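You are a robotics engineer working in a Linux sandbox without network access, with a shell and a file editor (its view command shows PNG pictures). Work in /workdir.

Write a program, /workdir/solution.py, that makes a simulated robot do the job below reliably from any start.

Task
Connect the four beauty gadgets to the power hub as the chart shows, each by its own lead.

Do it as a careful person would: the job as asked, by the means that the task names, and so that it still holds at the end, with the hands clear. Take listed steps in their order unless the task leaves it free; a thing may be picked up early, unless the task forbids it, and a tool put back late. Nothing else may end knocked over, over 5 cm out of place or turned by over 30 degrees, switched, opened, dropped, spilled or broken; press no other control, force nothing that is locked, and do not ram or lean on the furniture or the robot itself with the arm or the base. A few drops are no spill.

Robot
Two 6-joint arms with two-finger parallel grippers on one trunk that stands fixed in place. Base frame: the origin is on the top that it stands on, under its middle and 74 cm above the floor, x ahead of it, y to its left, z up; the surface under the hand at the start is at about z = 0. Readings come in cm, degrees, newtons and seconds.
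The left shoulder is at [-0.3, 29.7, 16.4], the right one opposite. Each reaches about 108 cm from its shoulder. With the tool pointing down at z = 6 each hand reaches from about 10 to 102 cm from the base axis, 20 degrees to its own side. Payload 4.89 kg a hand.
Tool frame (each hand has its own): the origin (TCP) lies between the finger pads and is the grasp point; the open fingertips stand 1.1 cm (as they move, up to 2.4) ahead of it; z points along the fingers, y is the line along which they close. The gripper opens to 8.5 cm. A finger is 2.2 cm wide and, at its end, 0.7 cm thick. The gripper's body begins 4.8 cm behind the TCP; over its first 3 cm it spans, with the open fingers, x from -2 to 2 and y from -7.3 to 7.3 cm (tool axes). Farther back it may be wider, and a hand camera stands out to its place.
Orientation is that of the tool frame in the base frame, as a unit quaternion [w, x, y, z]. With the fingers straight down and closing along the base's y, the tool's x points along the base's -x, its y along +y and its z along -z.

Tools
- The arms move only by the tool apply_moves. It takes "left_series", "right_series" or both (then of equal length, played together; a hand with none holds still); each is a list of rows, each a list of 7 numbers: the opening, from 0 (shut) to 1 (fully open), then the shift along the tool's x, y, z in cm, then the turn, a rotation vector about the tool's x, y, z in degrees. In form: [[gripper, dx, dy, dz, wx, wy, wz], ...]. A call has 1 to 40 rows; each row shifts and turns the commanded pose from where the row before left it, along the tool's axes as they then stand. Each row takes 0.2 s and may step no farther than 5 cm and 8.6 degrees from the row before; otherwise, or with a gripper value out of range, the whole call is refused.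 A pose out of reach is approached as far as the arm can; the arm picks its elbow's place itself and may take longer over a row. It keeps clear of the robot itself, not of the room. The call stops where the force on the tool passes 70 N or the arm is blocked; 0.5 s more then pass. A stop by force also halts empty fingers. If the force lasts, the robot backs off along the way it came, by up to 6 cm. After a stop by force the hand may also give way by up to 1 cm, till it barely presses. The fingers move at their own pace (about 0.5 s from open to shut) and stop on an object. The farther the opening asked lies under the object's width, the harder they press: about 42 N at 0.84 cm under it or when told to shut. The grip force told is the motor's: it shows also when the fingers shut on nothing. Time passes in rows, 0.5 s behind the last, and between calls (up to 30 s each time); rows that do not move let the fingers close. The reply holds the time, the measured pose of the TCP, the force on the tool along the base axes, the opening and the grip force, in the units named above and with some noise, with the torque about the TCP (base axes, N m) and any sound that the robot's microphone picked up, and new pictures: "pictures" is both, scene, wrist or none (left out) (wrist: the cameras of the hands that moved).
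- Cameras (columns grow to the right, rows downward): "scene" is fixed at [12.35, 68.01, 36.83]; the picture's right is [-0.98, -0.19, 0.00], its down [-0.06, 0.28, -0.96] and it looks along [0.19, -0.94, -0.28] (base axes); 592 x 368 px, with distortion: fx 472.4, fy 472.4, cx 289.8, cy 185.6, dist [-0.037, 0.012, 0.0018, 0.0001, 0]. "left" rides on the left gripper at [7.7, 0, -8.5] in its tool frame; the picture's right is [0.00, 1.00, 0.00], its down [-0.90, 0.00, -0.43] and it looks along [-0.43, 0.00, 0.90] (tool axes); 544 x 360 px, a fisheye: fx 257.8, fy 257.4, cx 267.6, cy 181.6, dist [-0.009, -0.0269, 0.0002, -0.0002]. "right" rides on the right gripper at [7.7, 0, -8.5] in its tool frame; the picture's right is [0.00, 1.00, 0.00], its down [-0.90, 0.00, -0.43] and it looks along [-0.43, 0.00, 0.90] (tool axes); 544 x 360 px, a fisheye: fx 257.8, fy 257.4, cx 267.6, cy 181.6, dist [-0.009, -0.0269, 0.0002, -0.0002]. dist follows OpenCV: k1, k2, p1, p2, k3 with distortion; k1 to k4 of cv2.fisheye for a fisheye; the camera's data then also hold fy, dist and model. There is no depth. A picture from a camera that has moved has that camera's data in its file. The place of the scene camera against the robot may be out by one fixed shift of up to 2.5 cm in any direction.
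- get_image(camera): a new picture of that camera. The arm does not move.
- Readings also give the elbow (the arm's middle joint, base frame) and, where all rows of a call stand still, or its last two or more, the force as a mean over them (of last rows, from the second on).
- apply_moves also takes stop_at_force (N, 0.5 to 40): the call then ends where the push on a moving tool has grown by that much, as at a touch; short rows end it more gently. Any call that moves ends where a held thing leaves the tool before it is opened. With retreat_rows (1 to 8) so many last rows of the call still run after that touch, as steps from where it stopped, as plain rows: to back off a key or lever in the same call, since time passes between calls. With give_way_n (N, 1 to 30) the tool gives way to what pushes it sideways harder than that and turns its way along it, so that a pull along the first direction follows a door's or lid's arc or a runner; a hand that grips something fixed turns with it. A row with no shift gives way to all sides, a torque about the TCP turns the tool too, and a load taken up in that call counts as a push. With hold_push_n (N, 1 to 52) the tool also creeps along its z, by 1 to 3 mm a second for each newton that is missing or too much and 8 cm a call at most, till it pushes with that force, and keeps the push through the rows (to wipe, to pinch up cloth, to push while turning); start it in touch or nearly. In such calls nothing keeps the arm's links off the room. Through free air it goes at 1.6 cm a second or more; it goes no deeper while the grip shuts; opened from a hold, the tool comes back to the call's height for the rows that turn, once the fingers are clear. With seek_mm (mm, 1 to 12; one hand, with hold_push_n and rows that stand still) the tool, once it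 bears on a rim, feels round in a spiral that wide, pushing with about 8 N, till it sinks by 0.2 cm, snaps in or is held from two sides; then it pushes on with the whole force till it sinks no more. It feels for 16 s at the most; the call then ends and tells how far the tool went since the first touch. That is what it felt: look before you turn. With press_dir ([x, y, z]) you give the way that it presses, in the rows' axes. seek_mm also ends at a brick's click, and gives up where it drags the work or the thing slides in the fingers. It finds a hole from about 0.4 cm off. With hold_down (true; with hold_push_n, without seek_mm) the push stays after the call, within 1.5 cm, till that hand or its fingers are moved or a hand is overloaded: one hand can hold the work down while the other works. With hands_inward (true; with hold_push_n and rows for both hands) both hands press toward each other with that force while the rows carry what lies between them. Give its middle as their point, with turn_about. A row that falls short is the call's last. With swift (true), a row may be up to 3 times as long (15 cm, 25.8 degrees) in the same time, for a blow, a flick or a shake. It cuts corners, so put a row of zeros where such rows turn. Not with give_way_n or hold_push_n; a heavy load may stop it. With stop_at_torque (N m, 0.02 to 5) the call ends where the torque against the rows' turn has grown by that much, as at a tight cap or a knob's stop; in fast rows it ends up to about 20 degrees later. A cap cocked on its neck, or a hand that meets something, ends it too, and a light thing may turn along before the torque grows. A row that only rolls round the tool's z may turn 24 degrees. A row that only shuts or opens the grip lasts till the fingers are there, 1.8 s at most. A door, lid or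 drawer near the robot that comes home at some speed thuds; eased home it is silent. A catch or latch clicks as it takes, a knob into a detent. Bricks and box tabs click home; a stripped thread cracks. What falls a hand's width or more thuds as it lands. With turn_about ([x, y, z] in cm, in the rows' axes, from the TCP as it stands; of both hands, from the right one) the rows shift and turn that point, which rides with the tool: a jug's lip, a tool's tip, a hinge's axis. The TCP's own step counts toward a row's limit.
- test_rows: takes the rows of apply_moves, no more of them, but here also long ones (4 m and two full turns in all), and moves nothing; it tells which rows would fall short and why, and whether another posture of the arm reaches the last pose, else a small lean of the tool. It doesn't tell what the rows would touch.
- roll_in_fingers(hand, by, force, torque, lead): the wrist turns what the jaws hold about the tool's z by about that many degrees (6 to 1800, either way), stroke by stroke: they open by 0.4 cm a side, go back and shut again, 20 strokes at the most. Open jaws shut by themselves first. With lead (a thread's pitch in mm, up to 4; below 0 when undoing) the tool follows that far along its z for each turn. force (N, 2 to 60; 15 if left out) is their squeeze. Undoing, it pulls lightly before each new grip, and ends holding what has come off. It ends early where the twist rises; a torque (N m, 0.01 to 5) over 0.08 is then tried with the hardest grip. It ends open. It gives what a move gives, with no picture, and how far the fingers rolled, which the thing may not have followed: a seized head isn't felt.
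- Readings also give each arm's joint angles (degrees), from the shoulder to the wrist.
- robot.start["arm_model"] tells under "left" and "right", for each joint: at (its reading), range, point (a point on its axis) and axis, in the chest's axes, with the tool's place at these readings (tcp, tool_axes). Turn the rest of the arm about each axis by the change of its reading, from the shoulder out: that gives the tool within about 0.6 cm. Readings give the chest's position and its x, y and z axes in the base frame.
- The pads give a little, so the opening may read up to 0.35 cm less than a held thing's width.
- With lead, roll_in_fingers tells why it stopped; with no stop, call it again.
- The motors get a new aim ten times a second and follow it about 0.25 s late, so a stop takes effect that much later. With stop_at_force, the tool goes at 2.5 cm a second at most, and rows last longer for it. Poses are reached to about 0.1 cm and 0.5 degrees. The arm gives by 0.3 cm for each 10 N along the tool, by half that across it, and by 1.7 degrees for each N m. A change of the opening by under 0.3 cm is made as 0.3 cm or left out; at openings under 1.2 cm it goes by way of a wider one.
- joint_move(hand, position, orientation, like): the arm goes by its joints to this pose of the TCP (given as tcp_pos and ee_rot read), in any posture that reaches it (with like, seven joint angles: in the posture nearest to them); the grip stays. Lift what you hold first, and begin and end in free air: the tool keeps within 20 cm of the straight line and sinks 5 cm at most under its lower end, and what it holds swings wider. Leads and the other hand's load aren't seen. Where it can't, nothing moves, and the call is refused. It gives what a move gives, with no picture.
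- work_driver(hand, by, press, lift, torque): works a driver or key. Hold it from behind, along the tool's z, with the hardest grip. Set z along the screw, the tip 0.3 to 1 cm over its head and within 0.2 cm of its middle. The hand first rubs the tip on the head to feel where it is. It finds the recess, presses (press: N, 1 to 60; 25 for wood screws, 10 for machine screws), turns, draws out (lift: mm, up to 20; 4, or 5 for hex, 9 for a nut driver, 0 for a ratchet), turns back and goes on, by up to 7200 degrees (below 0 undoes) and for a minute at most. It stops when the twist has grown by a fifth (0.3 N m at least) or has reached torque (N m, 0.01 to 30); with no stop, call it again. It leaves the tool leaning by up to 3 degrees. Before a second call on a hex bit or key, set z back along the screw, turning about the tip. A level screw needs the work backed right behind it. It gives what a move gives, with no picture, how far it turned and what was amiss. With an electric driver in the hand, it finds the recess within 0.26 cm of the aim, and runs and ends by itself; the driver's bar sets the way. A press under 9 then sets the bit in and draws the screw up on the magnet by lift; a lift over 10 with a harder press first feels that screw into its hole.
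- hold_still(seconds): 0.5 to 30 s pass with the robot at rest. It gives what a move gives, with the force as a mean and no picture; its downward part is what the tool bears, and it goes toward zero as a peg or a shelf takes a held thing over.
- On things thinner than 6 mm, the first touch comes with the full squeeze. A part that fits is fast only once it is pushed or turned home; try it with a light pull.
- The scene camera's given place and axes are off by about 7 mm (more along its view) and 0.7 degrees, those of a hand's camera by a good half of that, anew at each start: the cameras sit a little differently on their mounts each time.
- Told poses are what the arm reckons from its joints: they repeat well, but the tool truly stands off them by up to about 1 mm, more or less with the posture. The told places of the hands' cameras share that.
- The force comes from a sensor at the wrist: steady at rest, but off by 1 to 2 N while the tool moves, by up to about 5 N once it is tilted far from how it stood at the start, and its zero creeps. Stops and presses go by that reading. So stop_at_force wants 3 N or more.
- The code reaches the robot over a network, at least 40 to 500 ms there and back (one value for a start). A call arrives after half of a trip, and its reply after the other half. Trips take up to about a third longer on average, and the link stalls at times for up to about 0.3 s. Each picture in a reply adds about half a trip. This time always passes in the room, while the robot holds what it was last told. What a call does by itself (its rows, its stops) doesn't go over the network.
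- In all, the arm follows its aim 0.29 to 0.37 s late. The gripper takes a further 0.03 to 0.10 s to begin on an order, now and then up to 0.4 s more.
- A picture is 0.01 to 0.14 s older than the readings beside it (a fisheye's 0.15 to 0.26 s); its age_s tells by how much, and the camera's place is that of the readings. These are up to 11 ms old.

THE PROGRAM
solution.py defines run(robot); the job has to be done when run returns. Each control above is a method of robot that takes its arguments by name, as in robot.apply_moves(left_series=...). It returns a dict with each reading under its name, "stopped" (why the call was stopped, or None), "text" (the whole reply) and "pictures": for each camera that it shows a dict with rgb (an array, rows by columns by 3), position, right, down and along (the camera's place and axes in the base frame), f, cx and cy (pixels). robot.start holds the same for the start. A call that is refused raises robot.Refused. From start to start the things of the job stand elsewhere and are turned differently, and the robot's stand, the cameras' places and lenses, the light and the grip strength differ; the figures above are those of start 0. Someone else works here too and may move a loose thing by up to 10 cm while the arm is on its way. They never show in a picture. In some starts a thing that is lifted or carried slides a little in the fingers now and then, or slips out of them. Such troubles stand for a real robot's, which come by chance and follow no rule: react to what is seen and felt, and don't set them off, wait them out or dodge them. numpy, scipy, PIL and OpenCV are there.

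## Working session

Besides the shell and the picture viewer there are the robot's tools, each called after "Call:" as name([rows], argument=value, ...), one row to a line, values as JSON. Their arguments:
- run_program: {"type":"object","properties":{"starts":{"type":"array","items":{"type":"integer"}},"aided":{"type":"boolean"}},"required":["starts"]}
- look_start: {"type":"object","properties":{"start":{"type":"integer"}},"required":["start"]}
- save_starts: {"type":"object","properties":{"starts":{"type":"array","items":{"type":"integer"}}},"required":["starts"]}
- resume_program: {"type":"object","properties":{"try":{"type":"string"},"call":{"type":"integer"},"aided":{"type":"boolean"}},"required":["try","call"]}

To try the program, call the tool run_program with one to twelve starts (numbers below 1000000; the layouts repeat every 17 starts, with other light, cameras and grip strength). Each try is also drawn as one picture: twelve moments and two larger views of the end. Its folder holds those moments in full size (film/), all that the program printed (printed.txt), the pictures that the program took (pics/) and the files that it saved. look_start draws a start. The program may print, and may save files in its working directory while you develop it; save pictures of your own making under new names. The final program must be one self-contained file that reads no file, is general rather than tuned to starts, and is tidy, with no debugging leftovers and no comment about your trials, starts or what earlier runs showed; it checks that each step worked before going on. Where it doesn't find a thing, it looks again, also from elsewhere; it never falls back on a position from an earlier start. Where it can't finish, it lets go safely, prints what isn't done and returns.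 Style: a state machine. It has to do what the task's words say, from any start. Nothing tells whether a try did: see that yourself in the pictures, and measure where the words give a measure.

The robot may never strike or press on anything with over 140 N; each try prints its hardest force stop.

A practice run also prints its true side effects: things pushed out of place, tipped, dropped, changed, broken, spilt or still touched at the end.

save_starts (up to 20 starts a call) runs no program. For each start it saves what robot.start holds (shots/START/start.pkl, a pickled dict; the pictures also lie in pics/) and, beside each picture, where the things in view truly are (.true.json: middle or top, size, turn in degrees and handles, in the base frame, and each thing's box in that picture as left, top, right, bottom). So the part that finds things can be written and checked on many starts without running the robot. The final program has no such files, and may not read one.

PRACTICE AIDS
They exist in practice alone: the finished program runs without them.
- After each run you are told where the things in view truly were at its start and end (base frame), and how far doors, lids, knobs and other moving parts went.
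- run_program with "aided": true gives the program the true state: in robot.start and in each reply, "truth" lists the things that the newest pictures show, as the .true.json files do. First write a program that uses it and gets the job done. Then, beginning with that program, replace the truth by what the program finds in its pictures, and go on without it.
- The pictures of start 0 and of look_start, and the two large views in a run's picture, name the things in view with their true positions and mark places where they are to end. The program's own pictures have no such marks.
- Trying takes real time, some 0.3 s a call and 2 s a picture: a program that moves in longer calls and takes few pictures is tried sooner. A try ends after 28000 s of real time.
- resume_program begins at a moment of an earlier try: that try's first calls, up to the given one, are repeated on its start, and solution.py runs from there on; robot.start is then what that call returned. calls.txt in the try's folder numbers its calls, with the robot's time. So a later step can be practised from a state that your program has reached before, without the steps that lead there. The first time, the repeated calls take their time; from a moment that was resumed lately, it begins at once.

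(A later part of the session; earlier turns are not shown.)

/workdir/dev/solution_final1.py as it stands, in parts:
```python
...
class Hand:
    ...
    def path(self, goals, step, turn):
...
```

View /workdir/runs/032_start112/film.png

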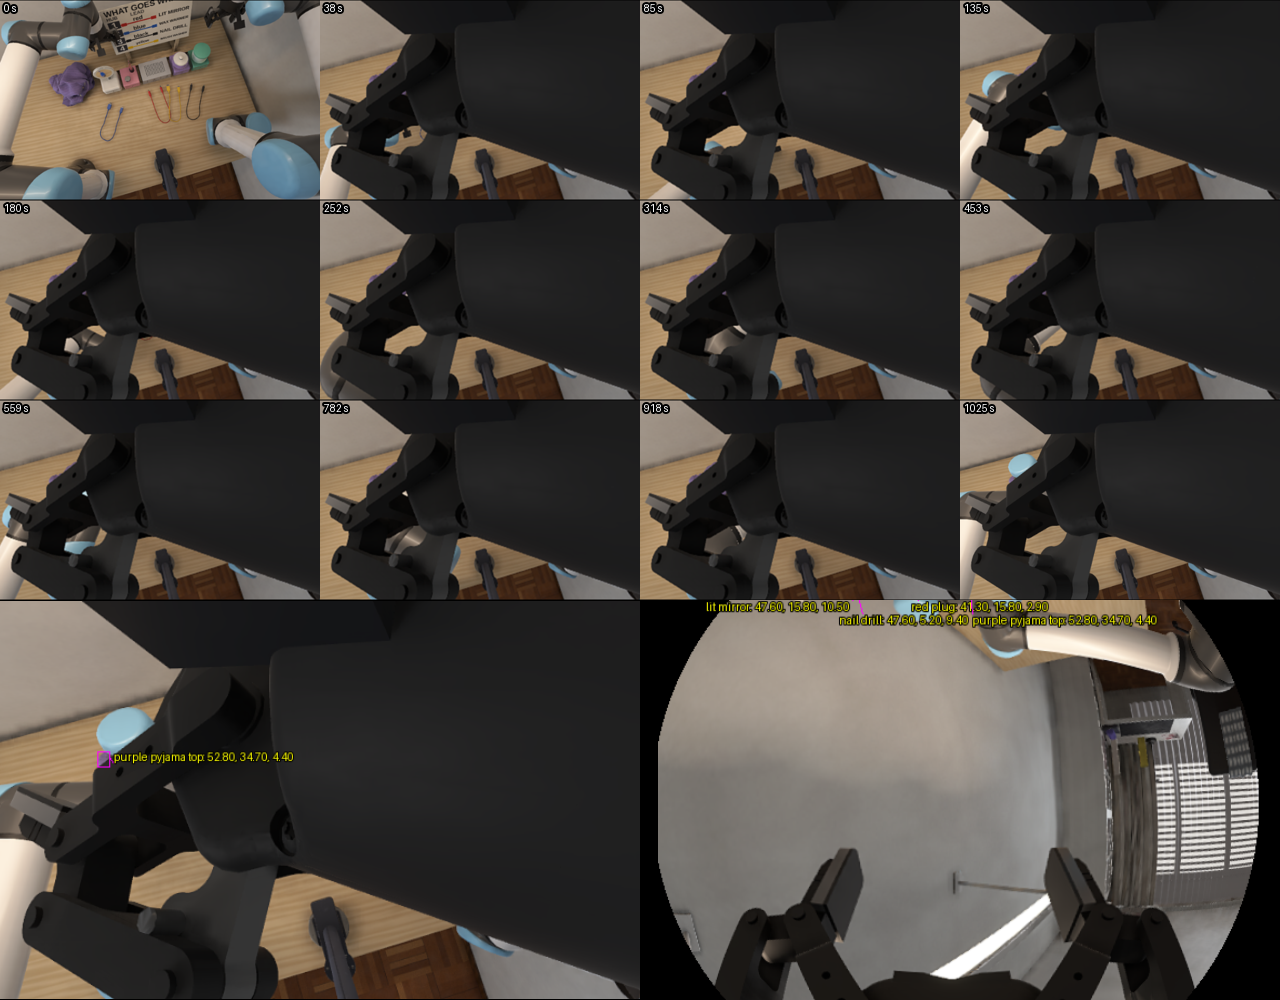

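View /workdir/runs/032_start130/film.png

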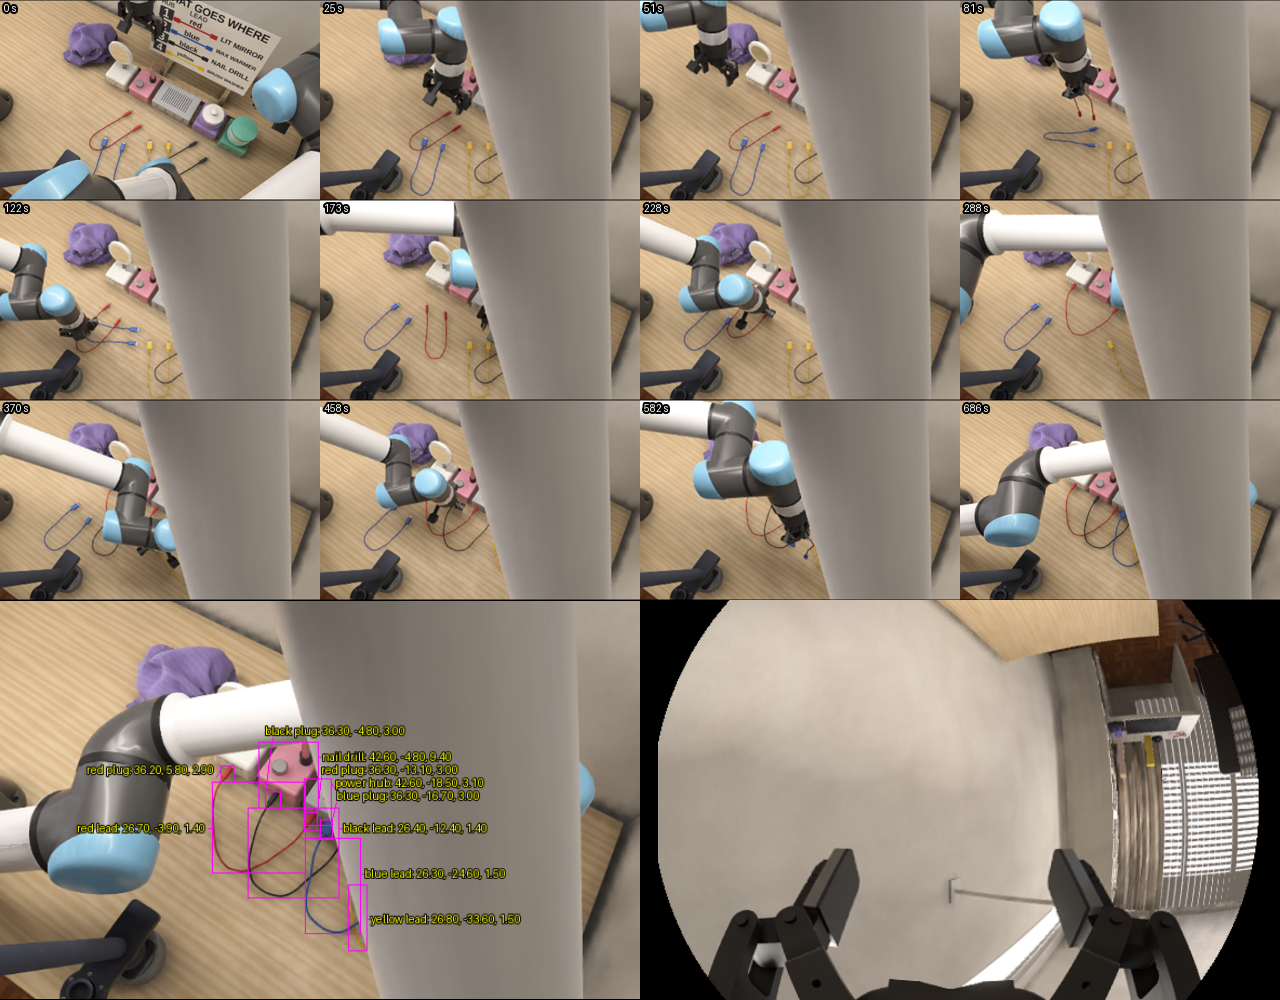

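View /workdir/runs/032_start110/film.png

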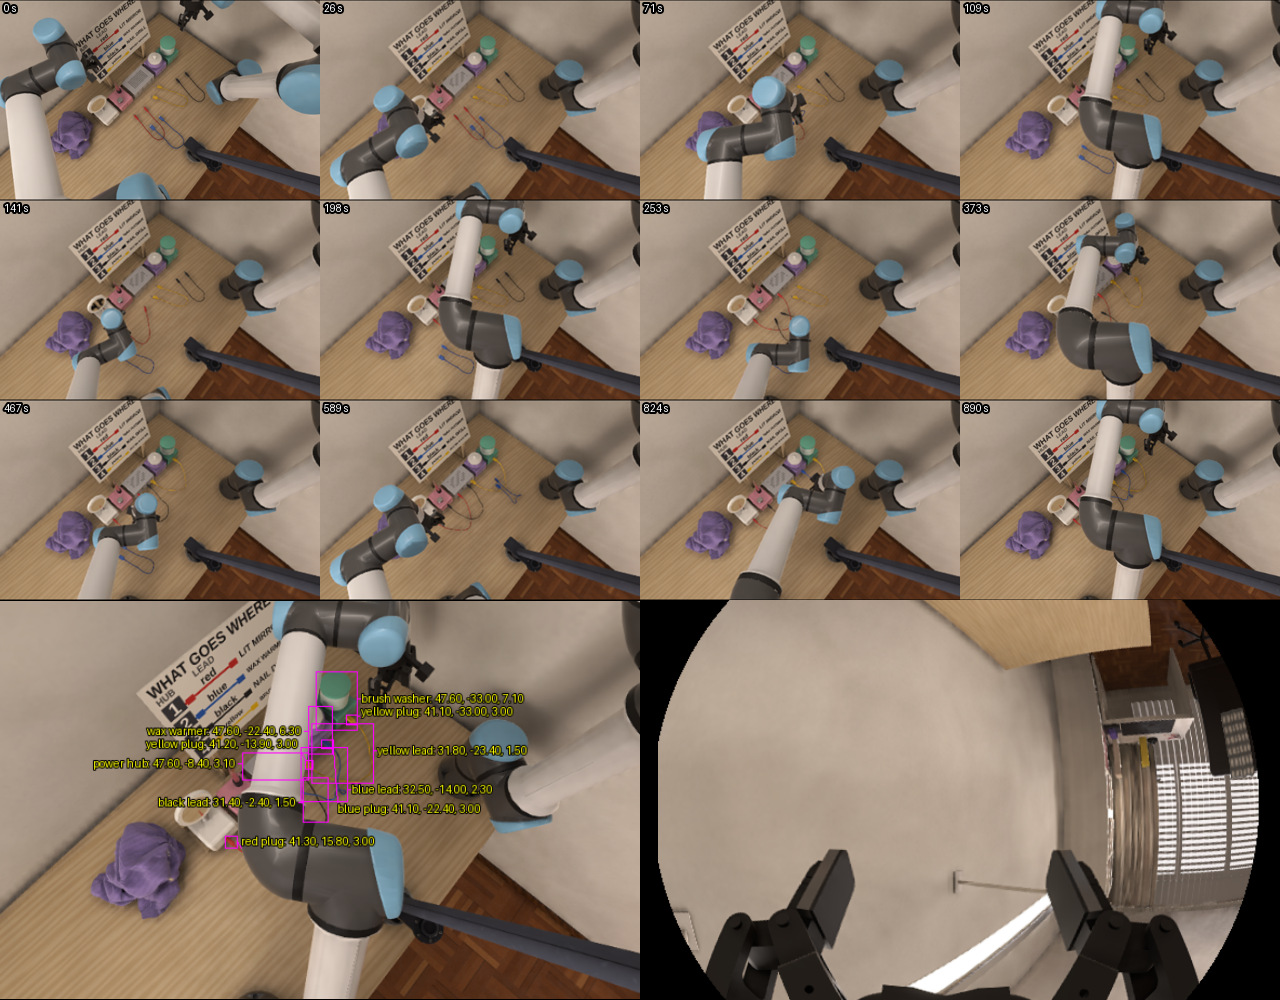

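```bash
cd /workdir; for s in 110 112 130; do echo == $s; cat runs/032_start$s/printed.txt; ls runs/032_start$s/film; tail -5 runs/032_start$s/calls.txt; done
```

```text
== 110
00_0s.png
01_26s.png
02_71s.png
03_109s.png
04_141s.png
05_198s.png
06_253s.png
07_373s.png
08_467s.png
09_589s.png
10_824s.png
11_890s.png
357 880.9 s apply_moves
358 883.5 s apply_moves
359 886.1 s apply_moves
360 888.0 s apply_moves
361 889.3 s apply_moves
== 112
00_0s.png
01_38s.png
02_85s.png
03_135s.png
04_180s.png
05_252s.png
06_314s.png
07_453s.png
08_559s.png
09_782s.png
10_918s.png
11_1025s.png
435 1017.0 s apply_moves
436 1019.6 s apply_moves
437 1022.1 s apply_moves
438 1023.9 s apply_moves
439 1025.2 s apply_moves
== 130
00_0s.png
01_25s.png
02_51s.png
03_81s.png
04_122s.png
05_173s.png
06_228s.png
07_288s.png
08_370s.png
09_458s.png
10_582s.png
11_686s.png
289 679.6 s apply_moves
290 681.7 s apply_moves
291 683.4 s apply_moves
292 684.8 s apply_moves
293 685.9 s apply_moves
```

```bash
cd /workdir; cat > /tmp/m.py <<'E'
import sys,glob,os
from PIL import Image,ImageDraw
for s in (110,112,130):
    fs=sorted(glob.glob(f'runs/032_start{s}/pics/*_left.png'))[-6:]
    W,H=544,360
    m=Image.new('RGB',(W*3,H*2))
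    for i,f in enumerate(fs):
        im=Image.open(f).convert('RGB').resize((W,H)); ImageDraw.Draw(im).text((4,4),os.path.basename(f),fill='yellow')
        m.paste(im,((i%3)*W,(i//3)*H))
    m.save(f'/tmp/end_{s}.png')
E
python3 /tmp/m.py
```

```text
(no output)
```

View /tmp/end_112.png

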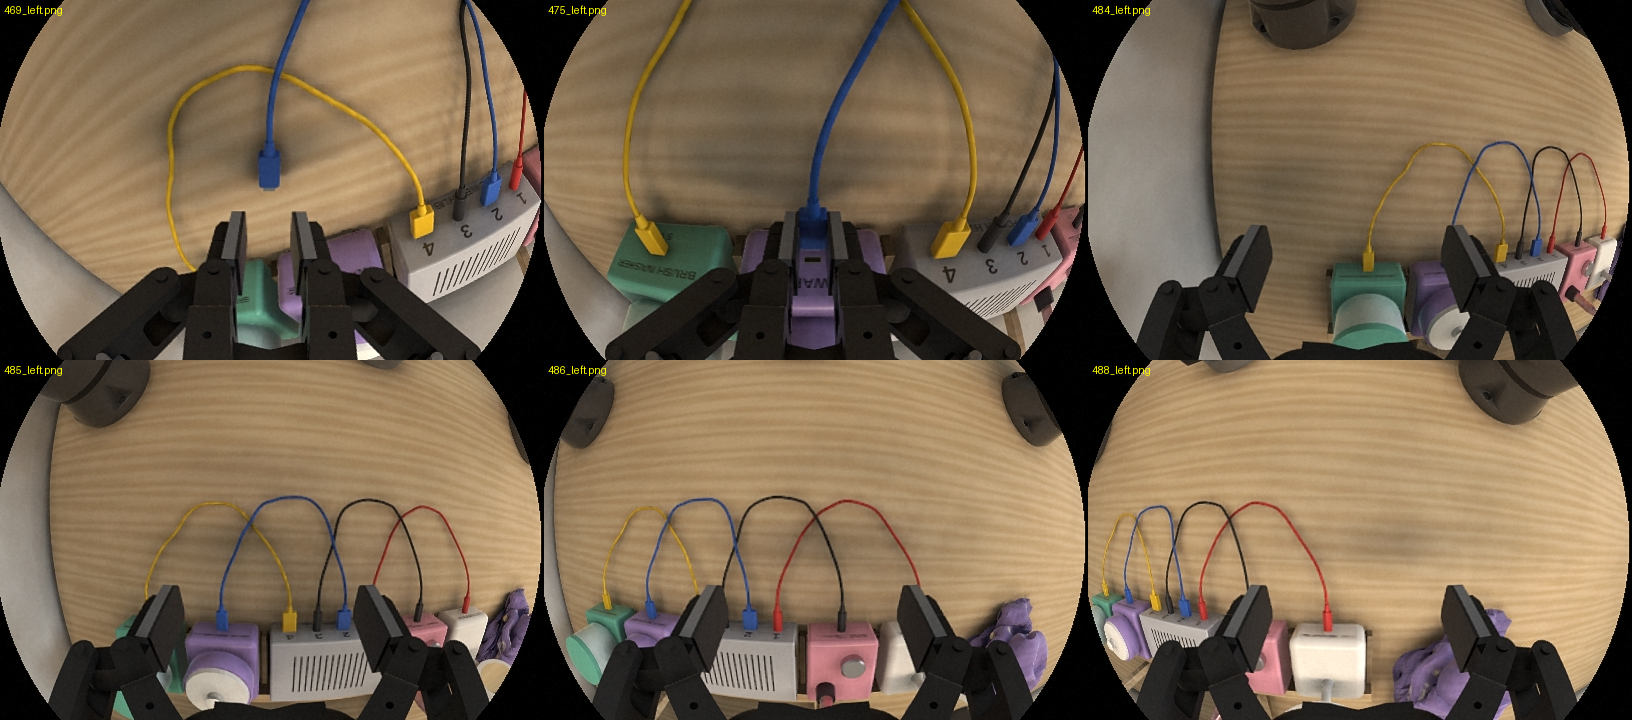

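View /tmp/end_130.png

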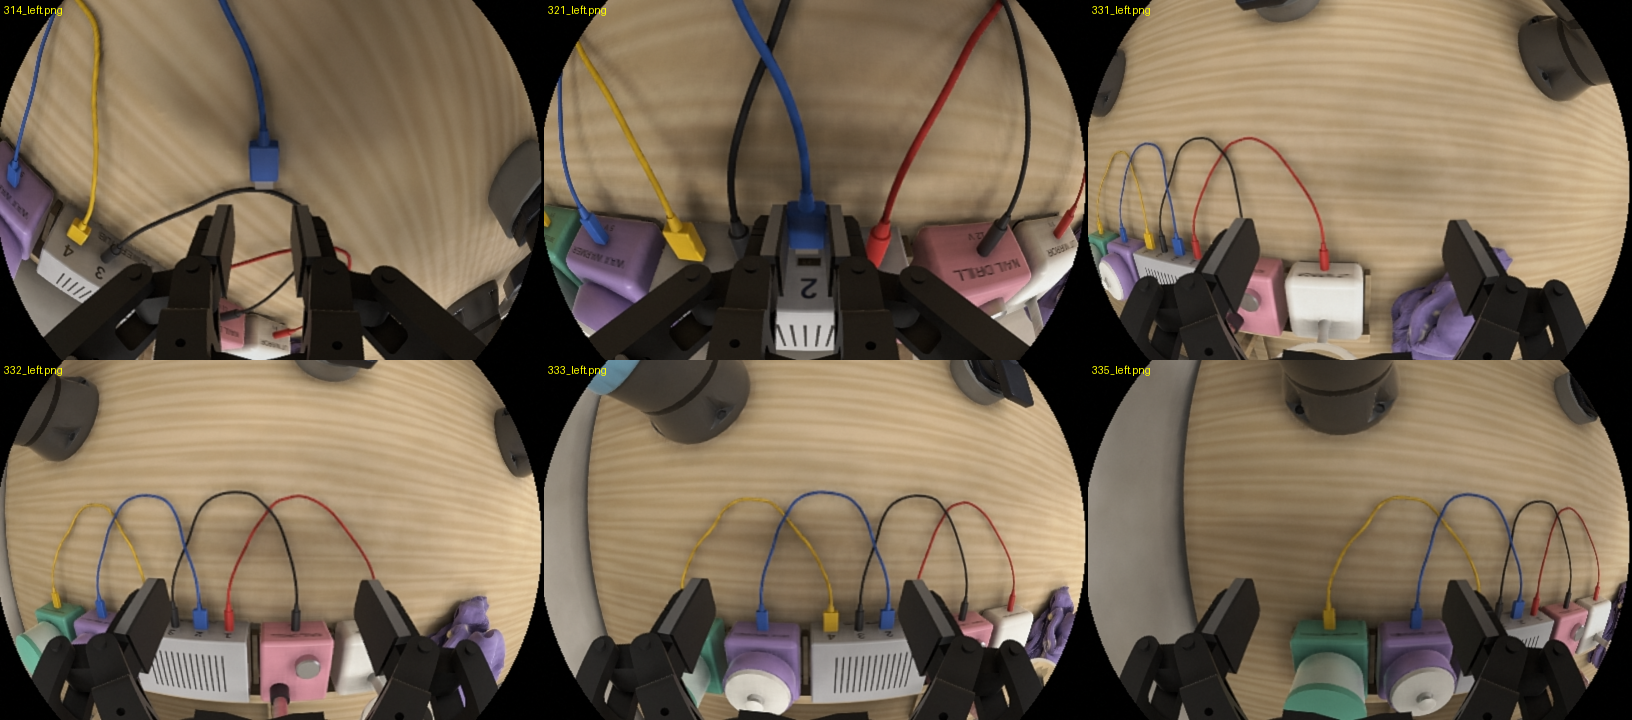

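View /tmp/end_110.png

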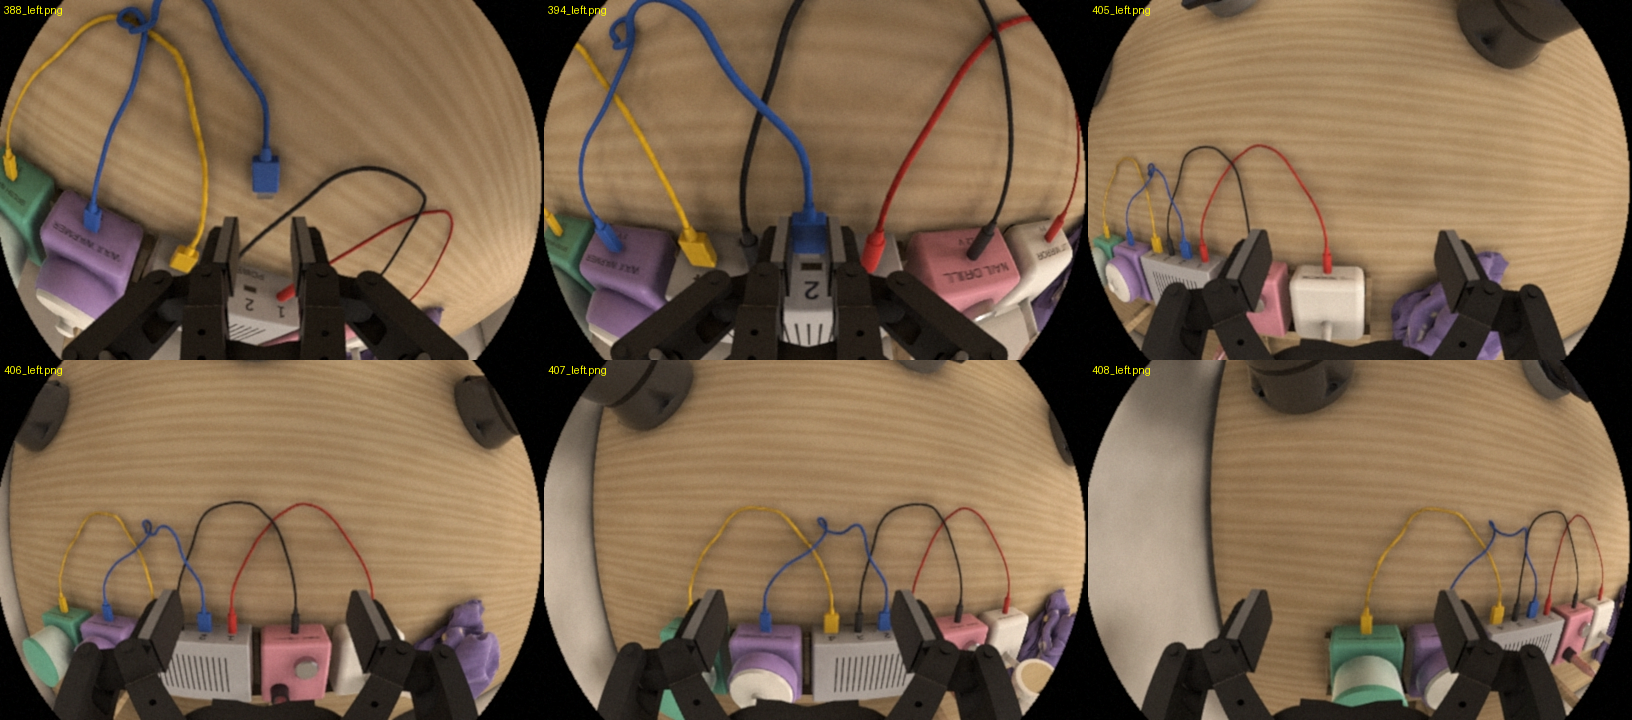

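```bash
cd /workdir; cat > /tmp/m2.py <<'E'
import sys,glob,os
from PIL import Image,ImageDraw
for s in (110,112):
    fs=sorted(glob.glob(f'runs/032_start{s}/pics/*_left.png'))
    print(s,len(fs))
    W,H=272,180
    n=7
    per=49
    for k in range(0,len(fs),per):
        part=fs[k:k+per]
        m=Image.new('RGB',(W*n,H*((len(part)+n-1)//n)))
        for i,f in enumerate(part):
            im=Image.open(f).convert('RGB').resize((W,H),Image.LANCZOS); ImageDraw.Draw(im).text((2,2),os.path.basename(f)[:3],fill='yellow')
            m.paste(im,((i%n)*W,(i//n)*H))
        m.save(f'/tmp/all_{s}_{k//per}.png'); print(f'/tmp/all_{s}_{k//per}.png')
E
python3 /tmp/m2.py; for d in runs/032_*; do echo $d $(wc -l < $d/calls.txt) $(ls $d/pics/*_left.png | wc -l) $(tail -1 $d/calls.txt); cmp $d/solution.py solution.py; done; grep -n -i -E "open\(|pickle|DBG|debug|truth|start [0-9]|run [0-9]|trial|tried|TODO|imwrite|\.save\(" solution.py; python3 -m pyflakes solution.py 2>&1 | head; sed -n 1,80p solution.py
```

```text
110 112
/tmp/all_110_0.png
/tmp/all_110_1.png
/tmp/all_110_2.png
112 124
/tmp/all_112_0.png
/tmp/all_112_1.png
/tmp/all_112_2.png
runs/032_start102 271 78 271 669.3 s apply_moves
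runs/032_start105 287 83 287 666.9 s apply_moves
runs/032_start110 361 112 361 889.3 s apply_moves
runs/032_start111 265 76 265 755.3 s apply_moves
runs/032_start112 439 124 439 1025.2 s apply_moves
runs/032_start115 230 63 230 535.0 s apply_moves
runs/032_start117 267 77 267 669.7 s apply_moves
runs/032_start118 252 73 252 640.5 s apply_moves
runs/032_start121 347 90 347 924.7 s apply_moves
runs/032_start123 314 83 314 895.2 s apply_moves
runs/032_start130 293 86 293 685.9 s apply_moves
runs/032_start131 377 99 377 952.3 s apply_moves
243:    trials = [(x, y, z, 0, 0, 0) for x in steps for y in steps for z in steps]
244:    scores = np.clip(slopes(soft, np.array([placed(t) for t in trials])), -0.12, 0.12).sum(1)
245:    error = np.array(trials[int(np.argmax(scores))], float)
1211:        """Lowers the held gadget. Where it comes to rest too high, on a divider, the nudged poses are tried."""
python3.13: No module named pyflakes
"""Connects the four beauty gadgets to the power hub as the chart shows."""
import itertools
from collections import namedtuple

import cv2
import numpy as np
from scipy import ndimage, sparse
from scipy.optimize import least_squares
from scipy.sparse import csgraph
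from scipy.spatial.transform import Rotation

# The gripper (cm).
FINGER_HALF_WIDTH = 1.1
OPEN_TIP = 1.1
SHUT_TIP = 2.4
FULL_OPENING = 8.5

# A plug is a metal tip, a body and a strain relief; its origin is the middle of the body's front (cm).
Kind = namedtuple("Kind", "name width height body tip relief socket_width socket_height")
BARREL = Kind("barrel", 1.2, 1.2, 2.6, 1.0, 1.0, 0.65, 0.65)
USB_A = Kind("USB-A", 1.8, 1.0, 2.55, 0.95, 1.0, 1.35, 0.6)
USB_C = Kind("USB-C", 1.4, 0.9, 2.5, 0.7, 1.0, 0.95, 0.35)
RELIEF_RADII = (0.38, 0.24)
LEAD_LENGTH = 40.0

# The devices: the base's width and hue (log red/green, log blue/green, against the table), the bay's place
# to the left of the hub's, the ports (place to the left of the face's middle, kind of plug), the upper part
# (its middle behind and to the left of the face's, its half depth and half width, its top) and the handle
# (its place, the height of the fingertips on it, its width, and the headings, lean and roll of a hand from above).
Model = namedtuple("Model", "name width hue bay ports top handle", defaults=(None,))
Top = namedtuple("Top", "depth across half_depth half_width height")
Handle = namedtuple("Handle", "depth across height width yaws lean roll")
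HUB = Model("power hub", 15.6, (-0.09, 0.19), 0.0, ((5.4, BARREL), (1.8, USB_A), (-1.8, BARREL), (-5.4, USB_A)),
            Top(5.0, 0.0, 5.0, 7.8, 6.2))
MIRROR = Model("lit mirror", 9.8, (-0.09, 0.16), 24.3, ((0.0, BARREL),),
               Top(6.3, 0.0, 1.6, 5.1, 20.9), Handle(6.4, 0.0, 15.8, 1.5, (-85.5,), 30.0, -9.2))
DRILL = Model("nail drill", 8.8, (0.30, 0.29), 13.7, ((0.0, BARREL),),
              Top(7.3, -2.2, 1.2, 1.2, 18.8), Handle(7.3, -2.2, 11.1, 1.7, (24.0, 35.0, -30.0), 10.0, 0.0))
WARMER = Model("wax warmer", 9.2, (0.07, 0.54), -13.9, ((0.0, USB_C),),
               Top(5.0, 0.0, 4.2, 4.2, 12.5), Handle(5.0, 0.0, 11.1, 1.95, (0.0, -25.0, 25.0), 10.0, 0.0))
WASHER = Model("brush washer", 9.2, (-0.59, 0.04), -24.5, ((0.0, USB_C),),
               Top(5.0, 0.0, 4.0, 4.0, 14.2))
MODELS = (HUB, MIRROR, DRILL, WARMER, WASHER)
BASE_DEPTH, BASE_HEIGHT, ROUNDING, PORT_HEIGHT = 10.0, 6.1, 1.3, 2.96

# Behind the devices lies a strip of table between a rail and the wall, and the chart stands on legs over it.
# In cm behind and to the left of the middle of the hub's face:
RAIL, WALL, CHART_EDGE, PAST_CHART = 11.2, 32.5, 16.5, 26.5
CHART_DEPTH, CHART_SLOPE = 8.4, 0.265  # the chart leans back, in a plane that meets the table at this depth
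LANE = (22.1, 23.8)       # between these depths the left hand passes both the chart's leg and the wall
HAND_OVER = (22.1, 2.0)   # a place under the chart that both hands reach

# The chart: for each of the hub's ports, the lead and the gadget.
CHART = (("red", MIRROR), ("blue", WARMER), ("black", DRILL), ("yellow", WASHER))

# How the work is done.
LEAN = 15.0            # degrees, of the fingers while they hold a plug
PRESS_LEAN = 4.0       # degrees, of the fingers while they push on the back of a plug's body
HOLD_AT = -1.45        # cm from the front of a plug's body: where the fingertips hold it
SIDE_GAP = 0.45        # cm between each open finger and what it is to take
CORD_ROOM = 0.8        # cm, the width that is allowed for a cord
CLEAR = 0.008          # the share of the fingers' place that other cords may cover
CARRY_HEIGHT = 4.5     # cm, of the fingertips with a plug
SNAG = 6.0             # N, a pull that means that a lead has caught on something
FIRM = 15.0            # N, a push that is more than a plug's friction in its port
MOST_PUSH = 55.0       # N
STIFFNESS = 26.0       # N/cm, of the arm behind a plug
MOST_TRIES = 10        # at the plugs of one lead
MOST_PRESSES = 6       # on the back of one plug
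MOST_MOVES = 7         # of one lead by its cord
MOST_FETCHES = 14      # looks for gadgets that are not in their bays
ARM_RADIUS = 10.0      # cm that the hand keeps from the middle of the other arm's base
ORDER = ("red", "yellow", "black", "blue")  # the outer gadgets first, unless a lead's place is free sooner
PARKED = [55.0, -5.0, 0.0, 45.0, 100.0, 90.0, 0.0]        # the right arm's joints, out of the way
REACHING = [40.0, 0.0, 0.0, 130.0, 25.0, -130.0, 10.0]    # and with the hand level under its wrist
SEARCH = ((0, 0), (0, 0.13), (0, -0.13), (0.13, 0), (-0.13, 0), (0, 0.28), (0, -0.28))
NUDGES = sorted(itertools.product((0, 0.35, -0.35, 0.7, -0.7), (0, -3.5, 3.5, -7, 7)),  # cm and degrees, over a bay
                key=lambda nudge: np.hypot(nudge[0], nudge[1] / 9))[1:]
```

View /tmp/all_110_1.png

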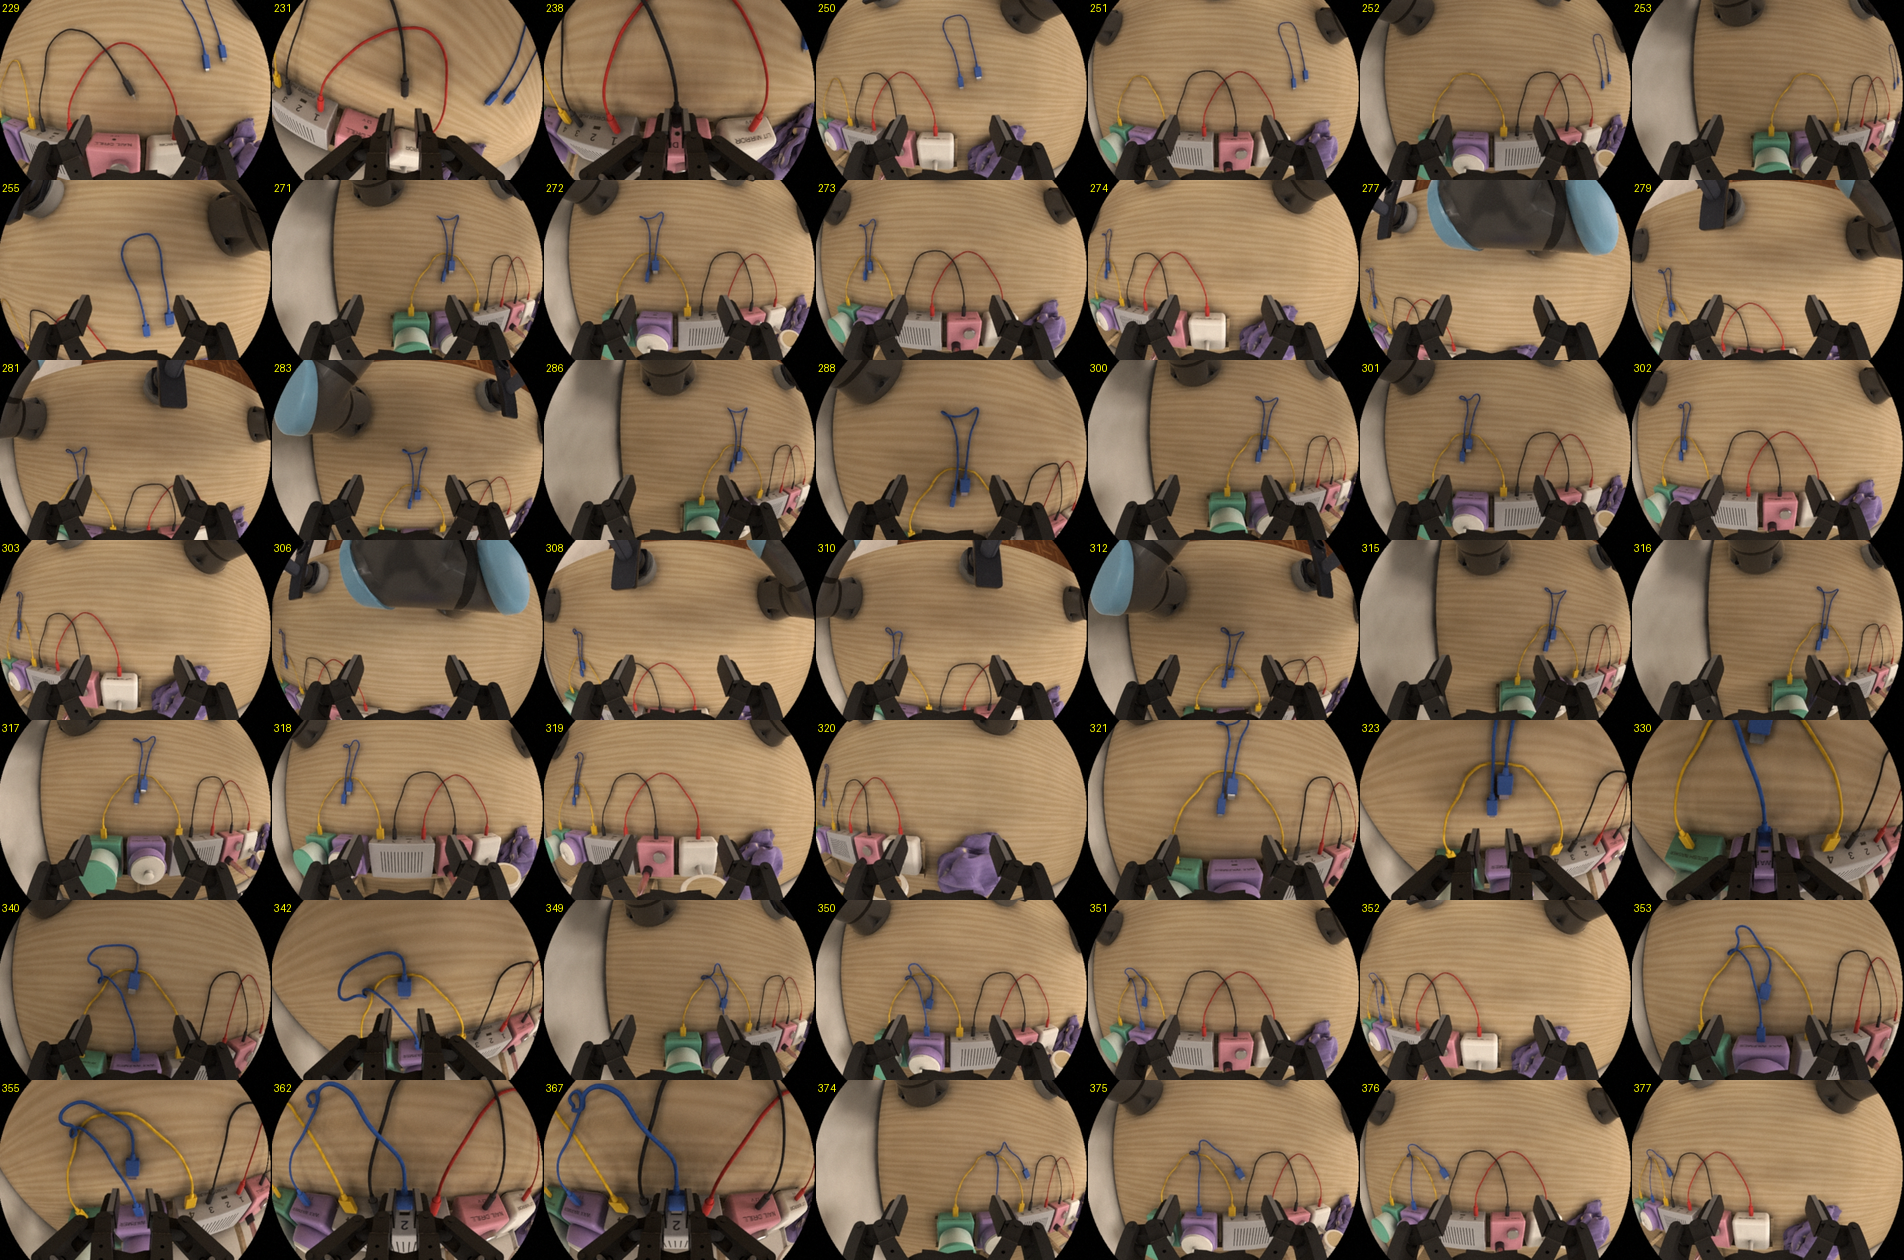

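View /tmp/all_112_1.png

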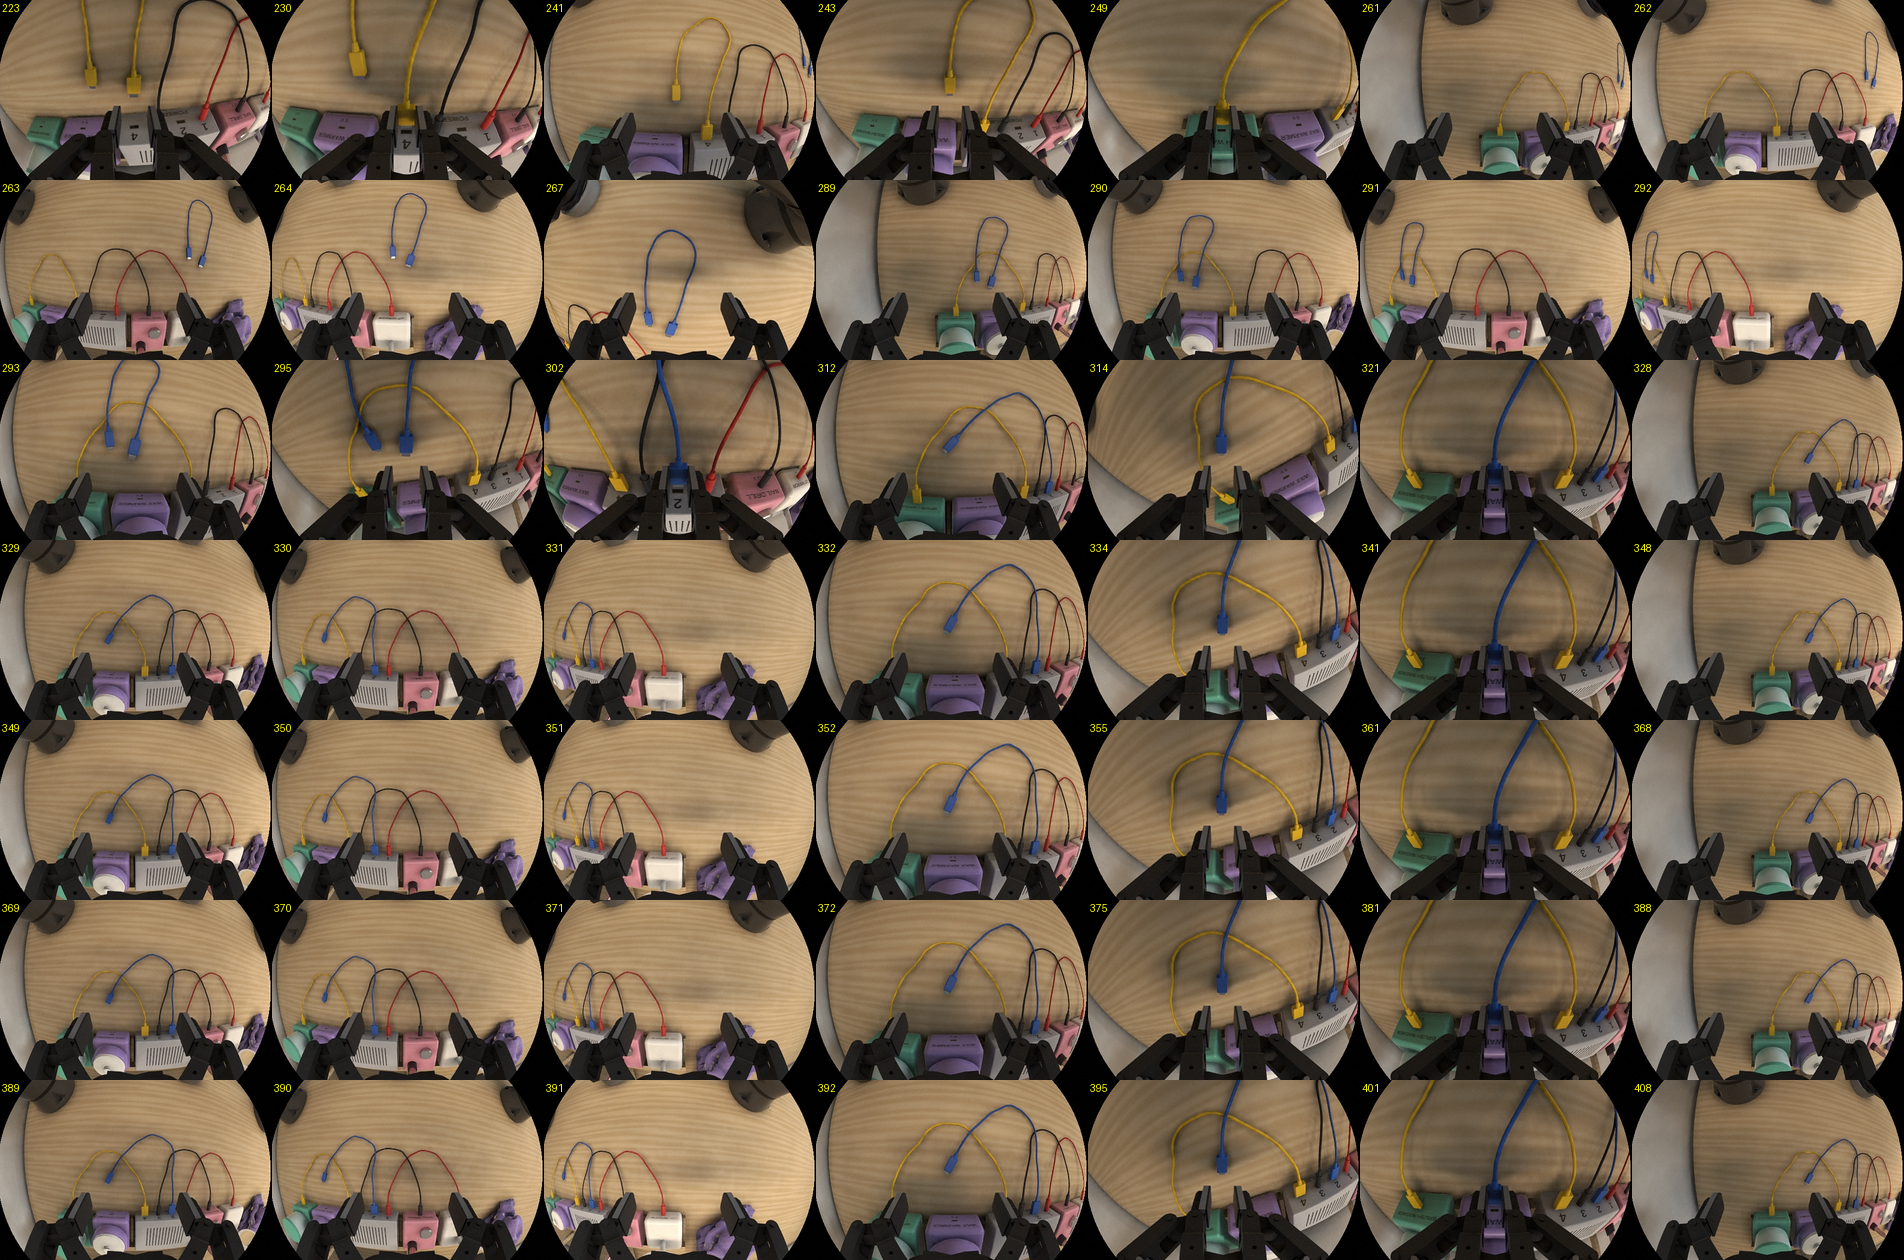

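View /tmp/all_112_2.png

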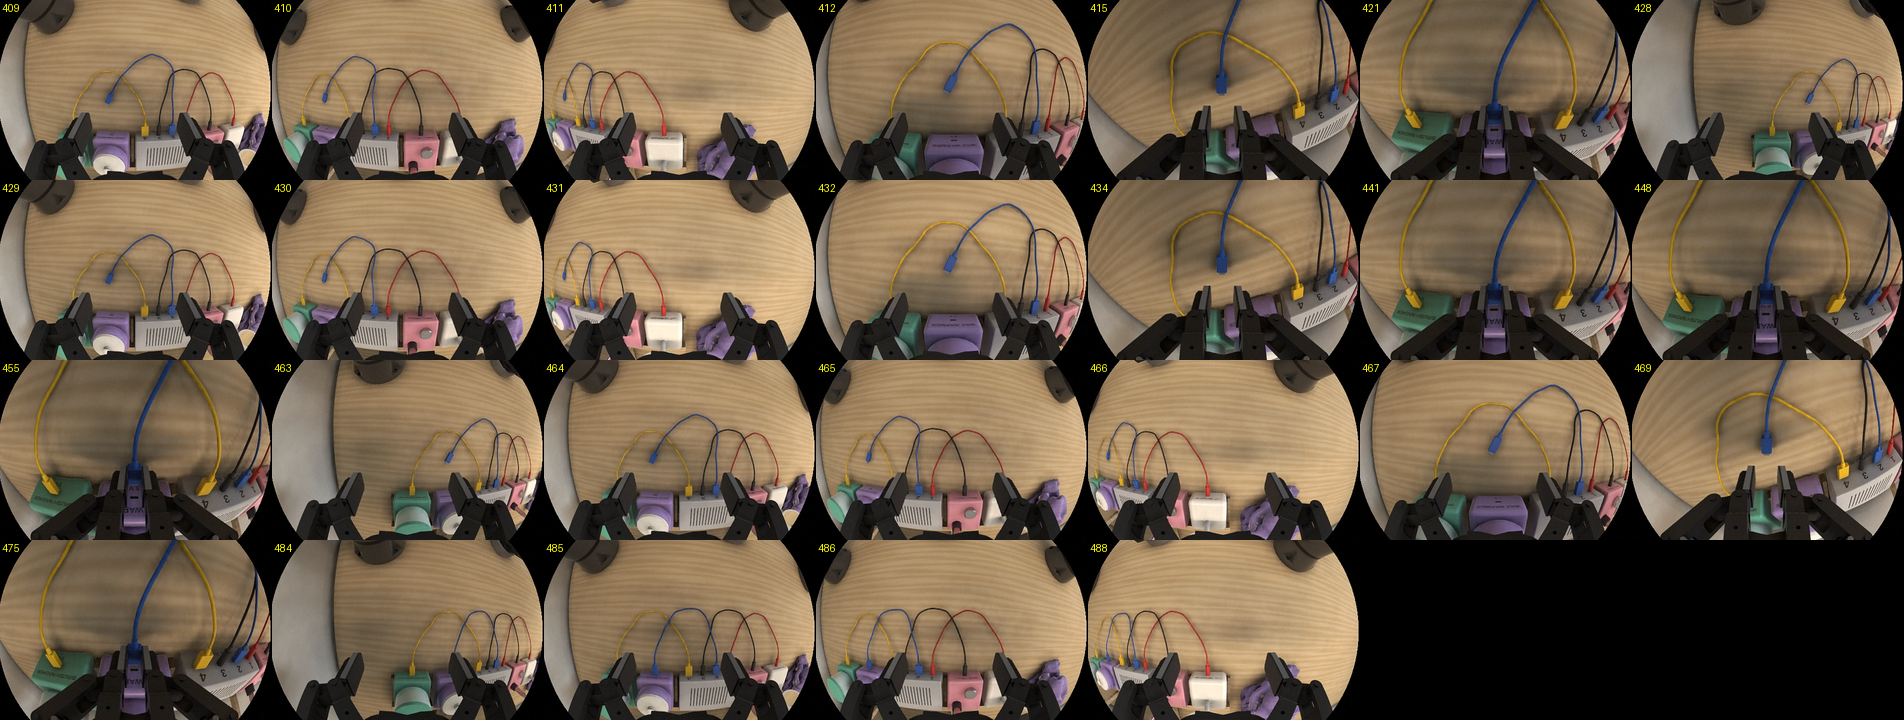

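```bash
cd /workdir; ls src dev; wc -l src/*.py; cat dev/build.py
```

```text
dev:
base0.py
base1.py
build.py
cam0.py
clear.py
clear2.py
exp1.py
exp2.py
exp3.py
exp4.py
exp5.py
exp6.py
exp7.py
lg.sh
lib.py
mont.py
mounts.pkl
odd.sh
old_job.py
ortho.py
ph.sh
pl.py
reach.py
solution_015.py
solution_020.py
solution_024.py
solution_030.py
solution_final1.py
t1.py
t10.py
t11.py
t12.py
t13.py
t14.py
t15.py
t16.py
t17.py
t18.py
t19.py
t2.py
t20.py
t21.py
t22.py
t23.py
t24.py
t25.py
t26.py
t27.py
t28.py
t3.py
t30.py
t31.py
t32.py
t4.py
t5.py
t6.py
t7.py
t8.py
t9.py
tri.py
vm.py

src:
00_head.py
05_debug.py
10_camera.py
20_plugs.py
25_cords.py
30_devices.py
40_hand.py
50_job.py
   78 src/00_head.py
   16 src/05_debug.py
  179 src/10_camera.py
  236 src/20_plugs.py
  167 src/25_cords.py
  184 src/30_devices.py
  168 src/40_hand.py
  683 src/50_job.py
 1711 total
import glob,sys
s=''.join(open(f).read() for f in sorted(glob.glob('/workdir/src/*.py')))
if 'final' in sys.argv: s=''.join(l for l in s.splitlines(True) if not l.rstrip().endswith('#DBG'))
open('/workdir/solution.py','w').write(s); compile(s,'s','exec'); print(len(s.splitlines()),'lines')
```

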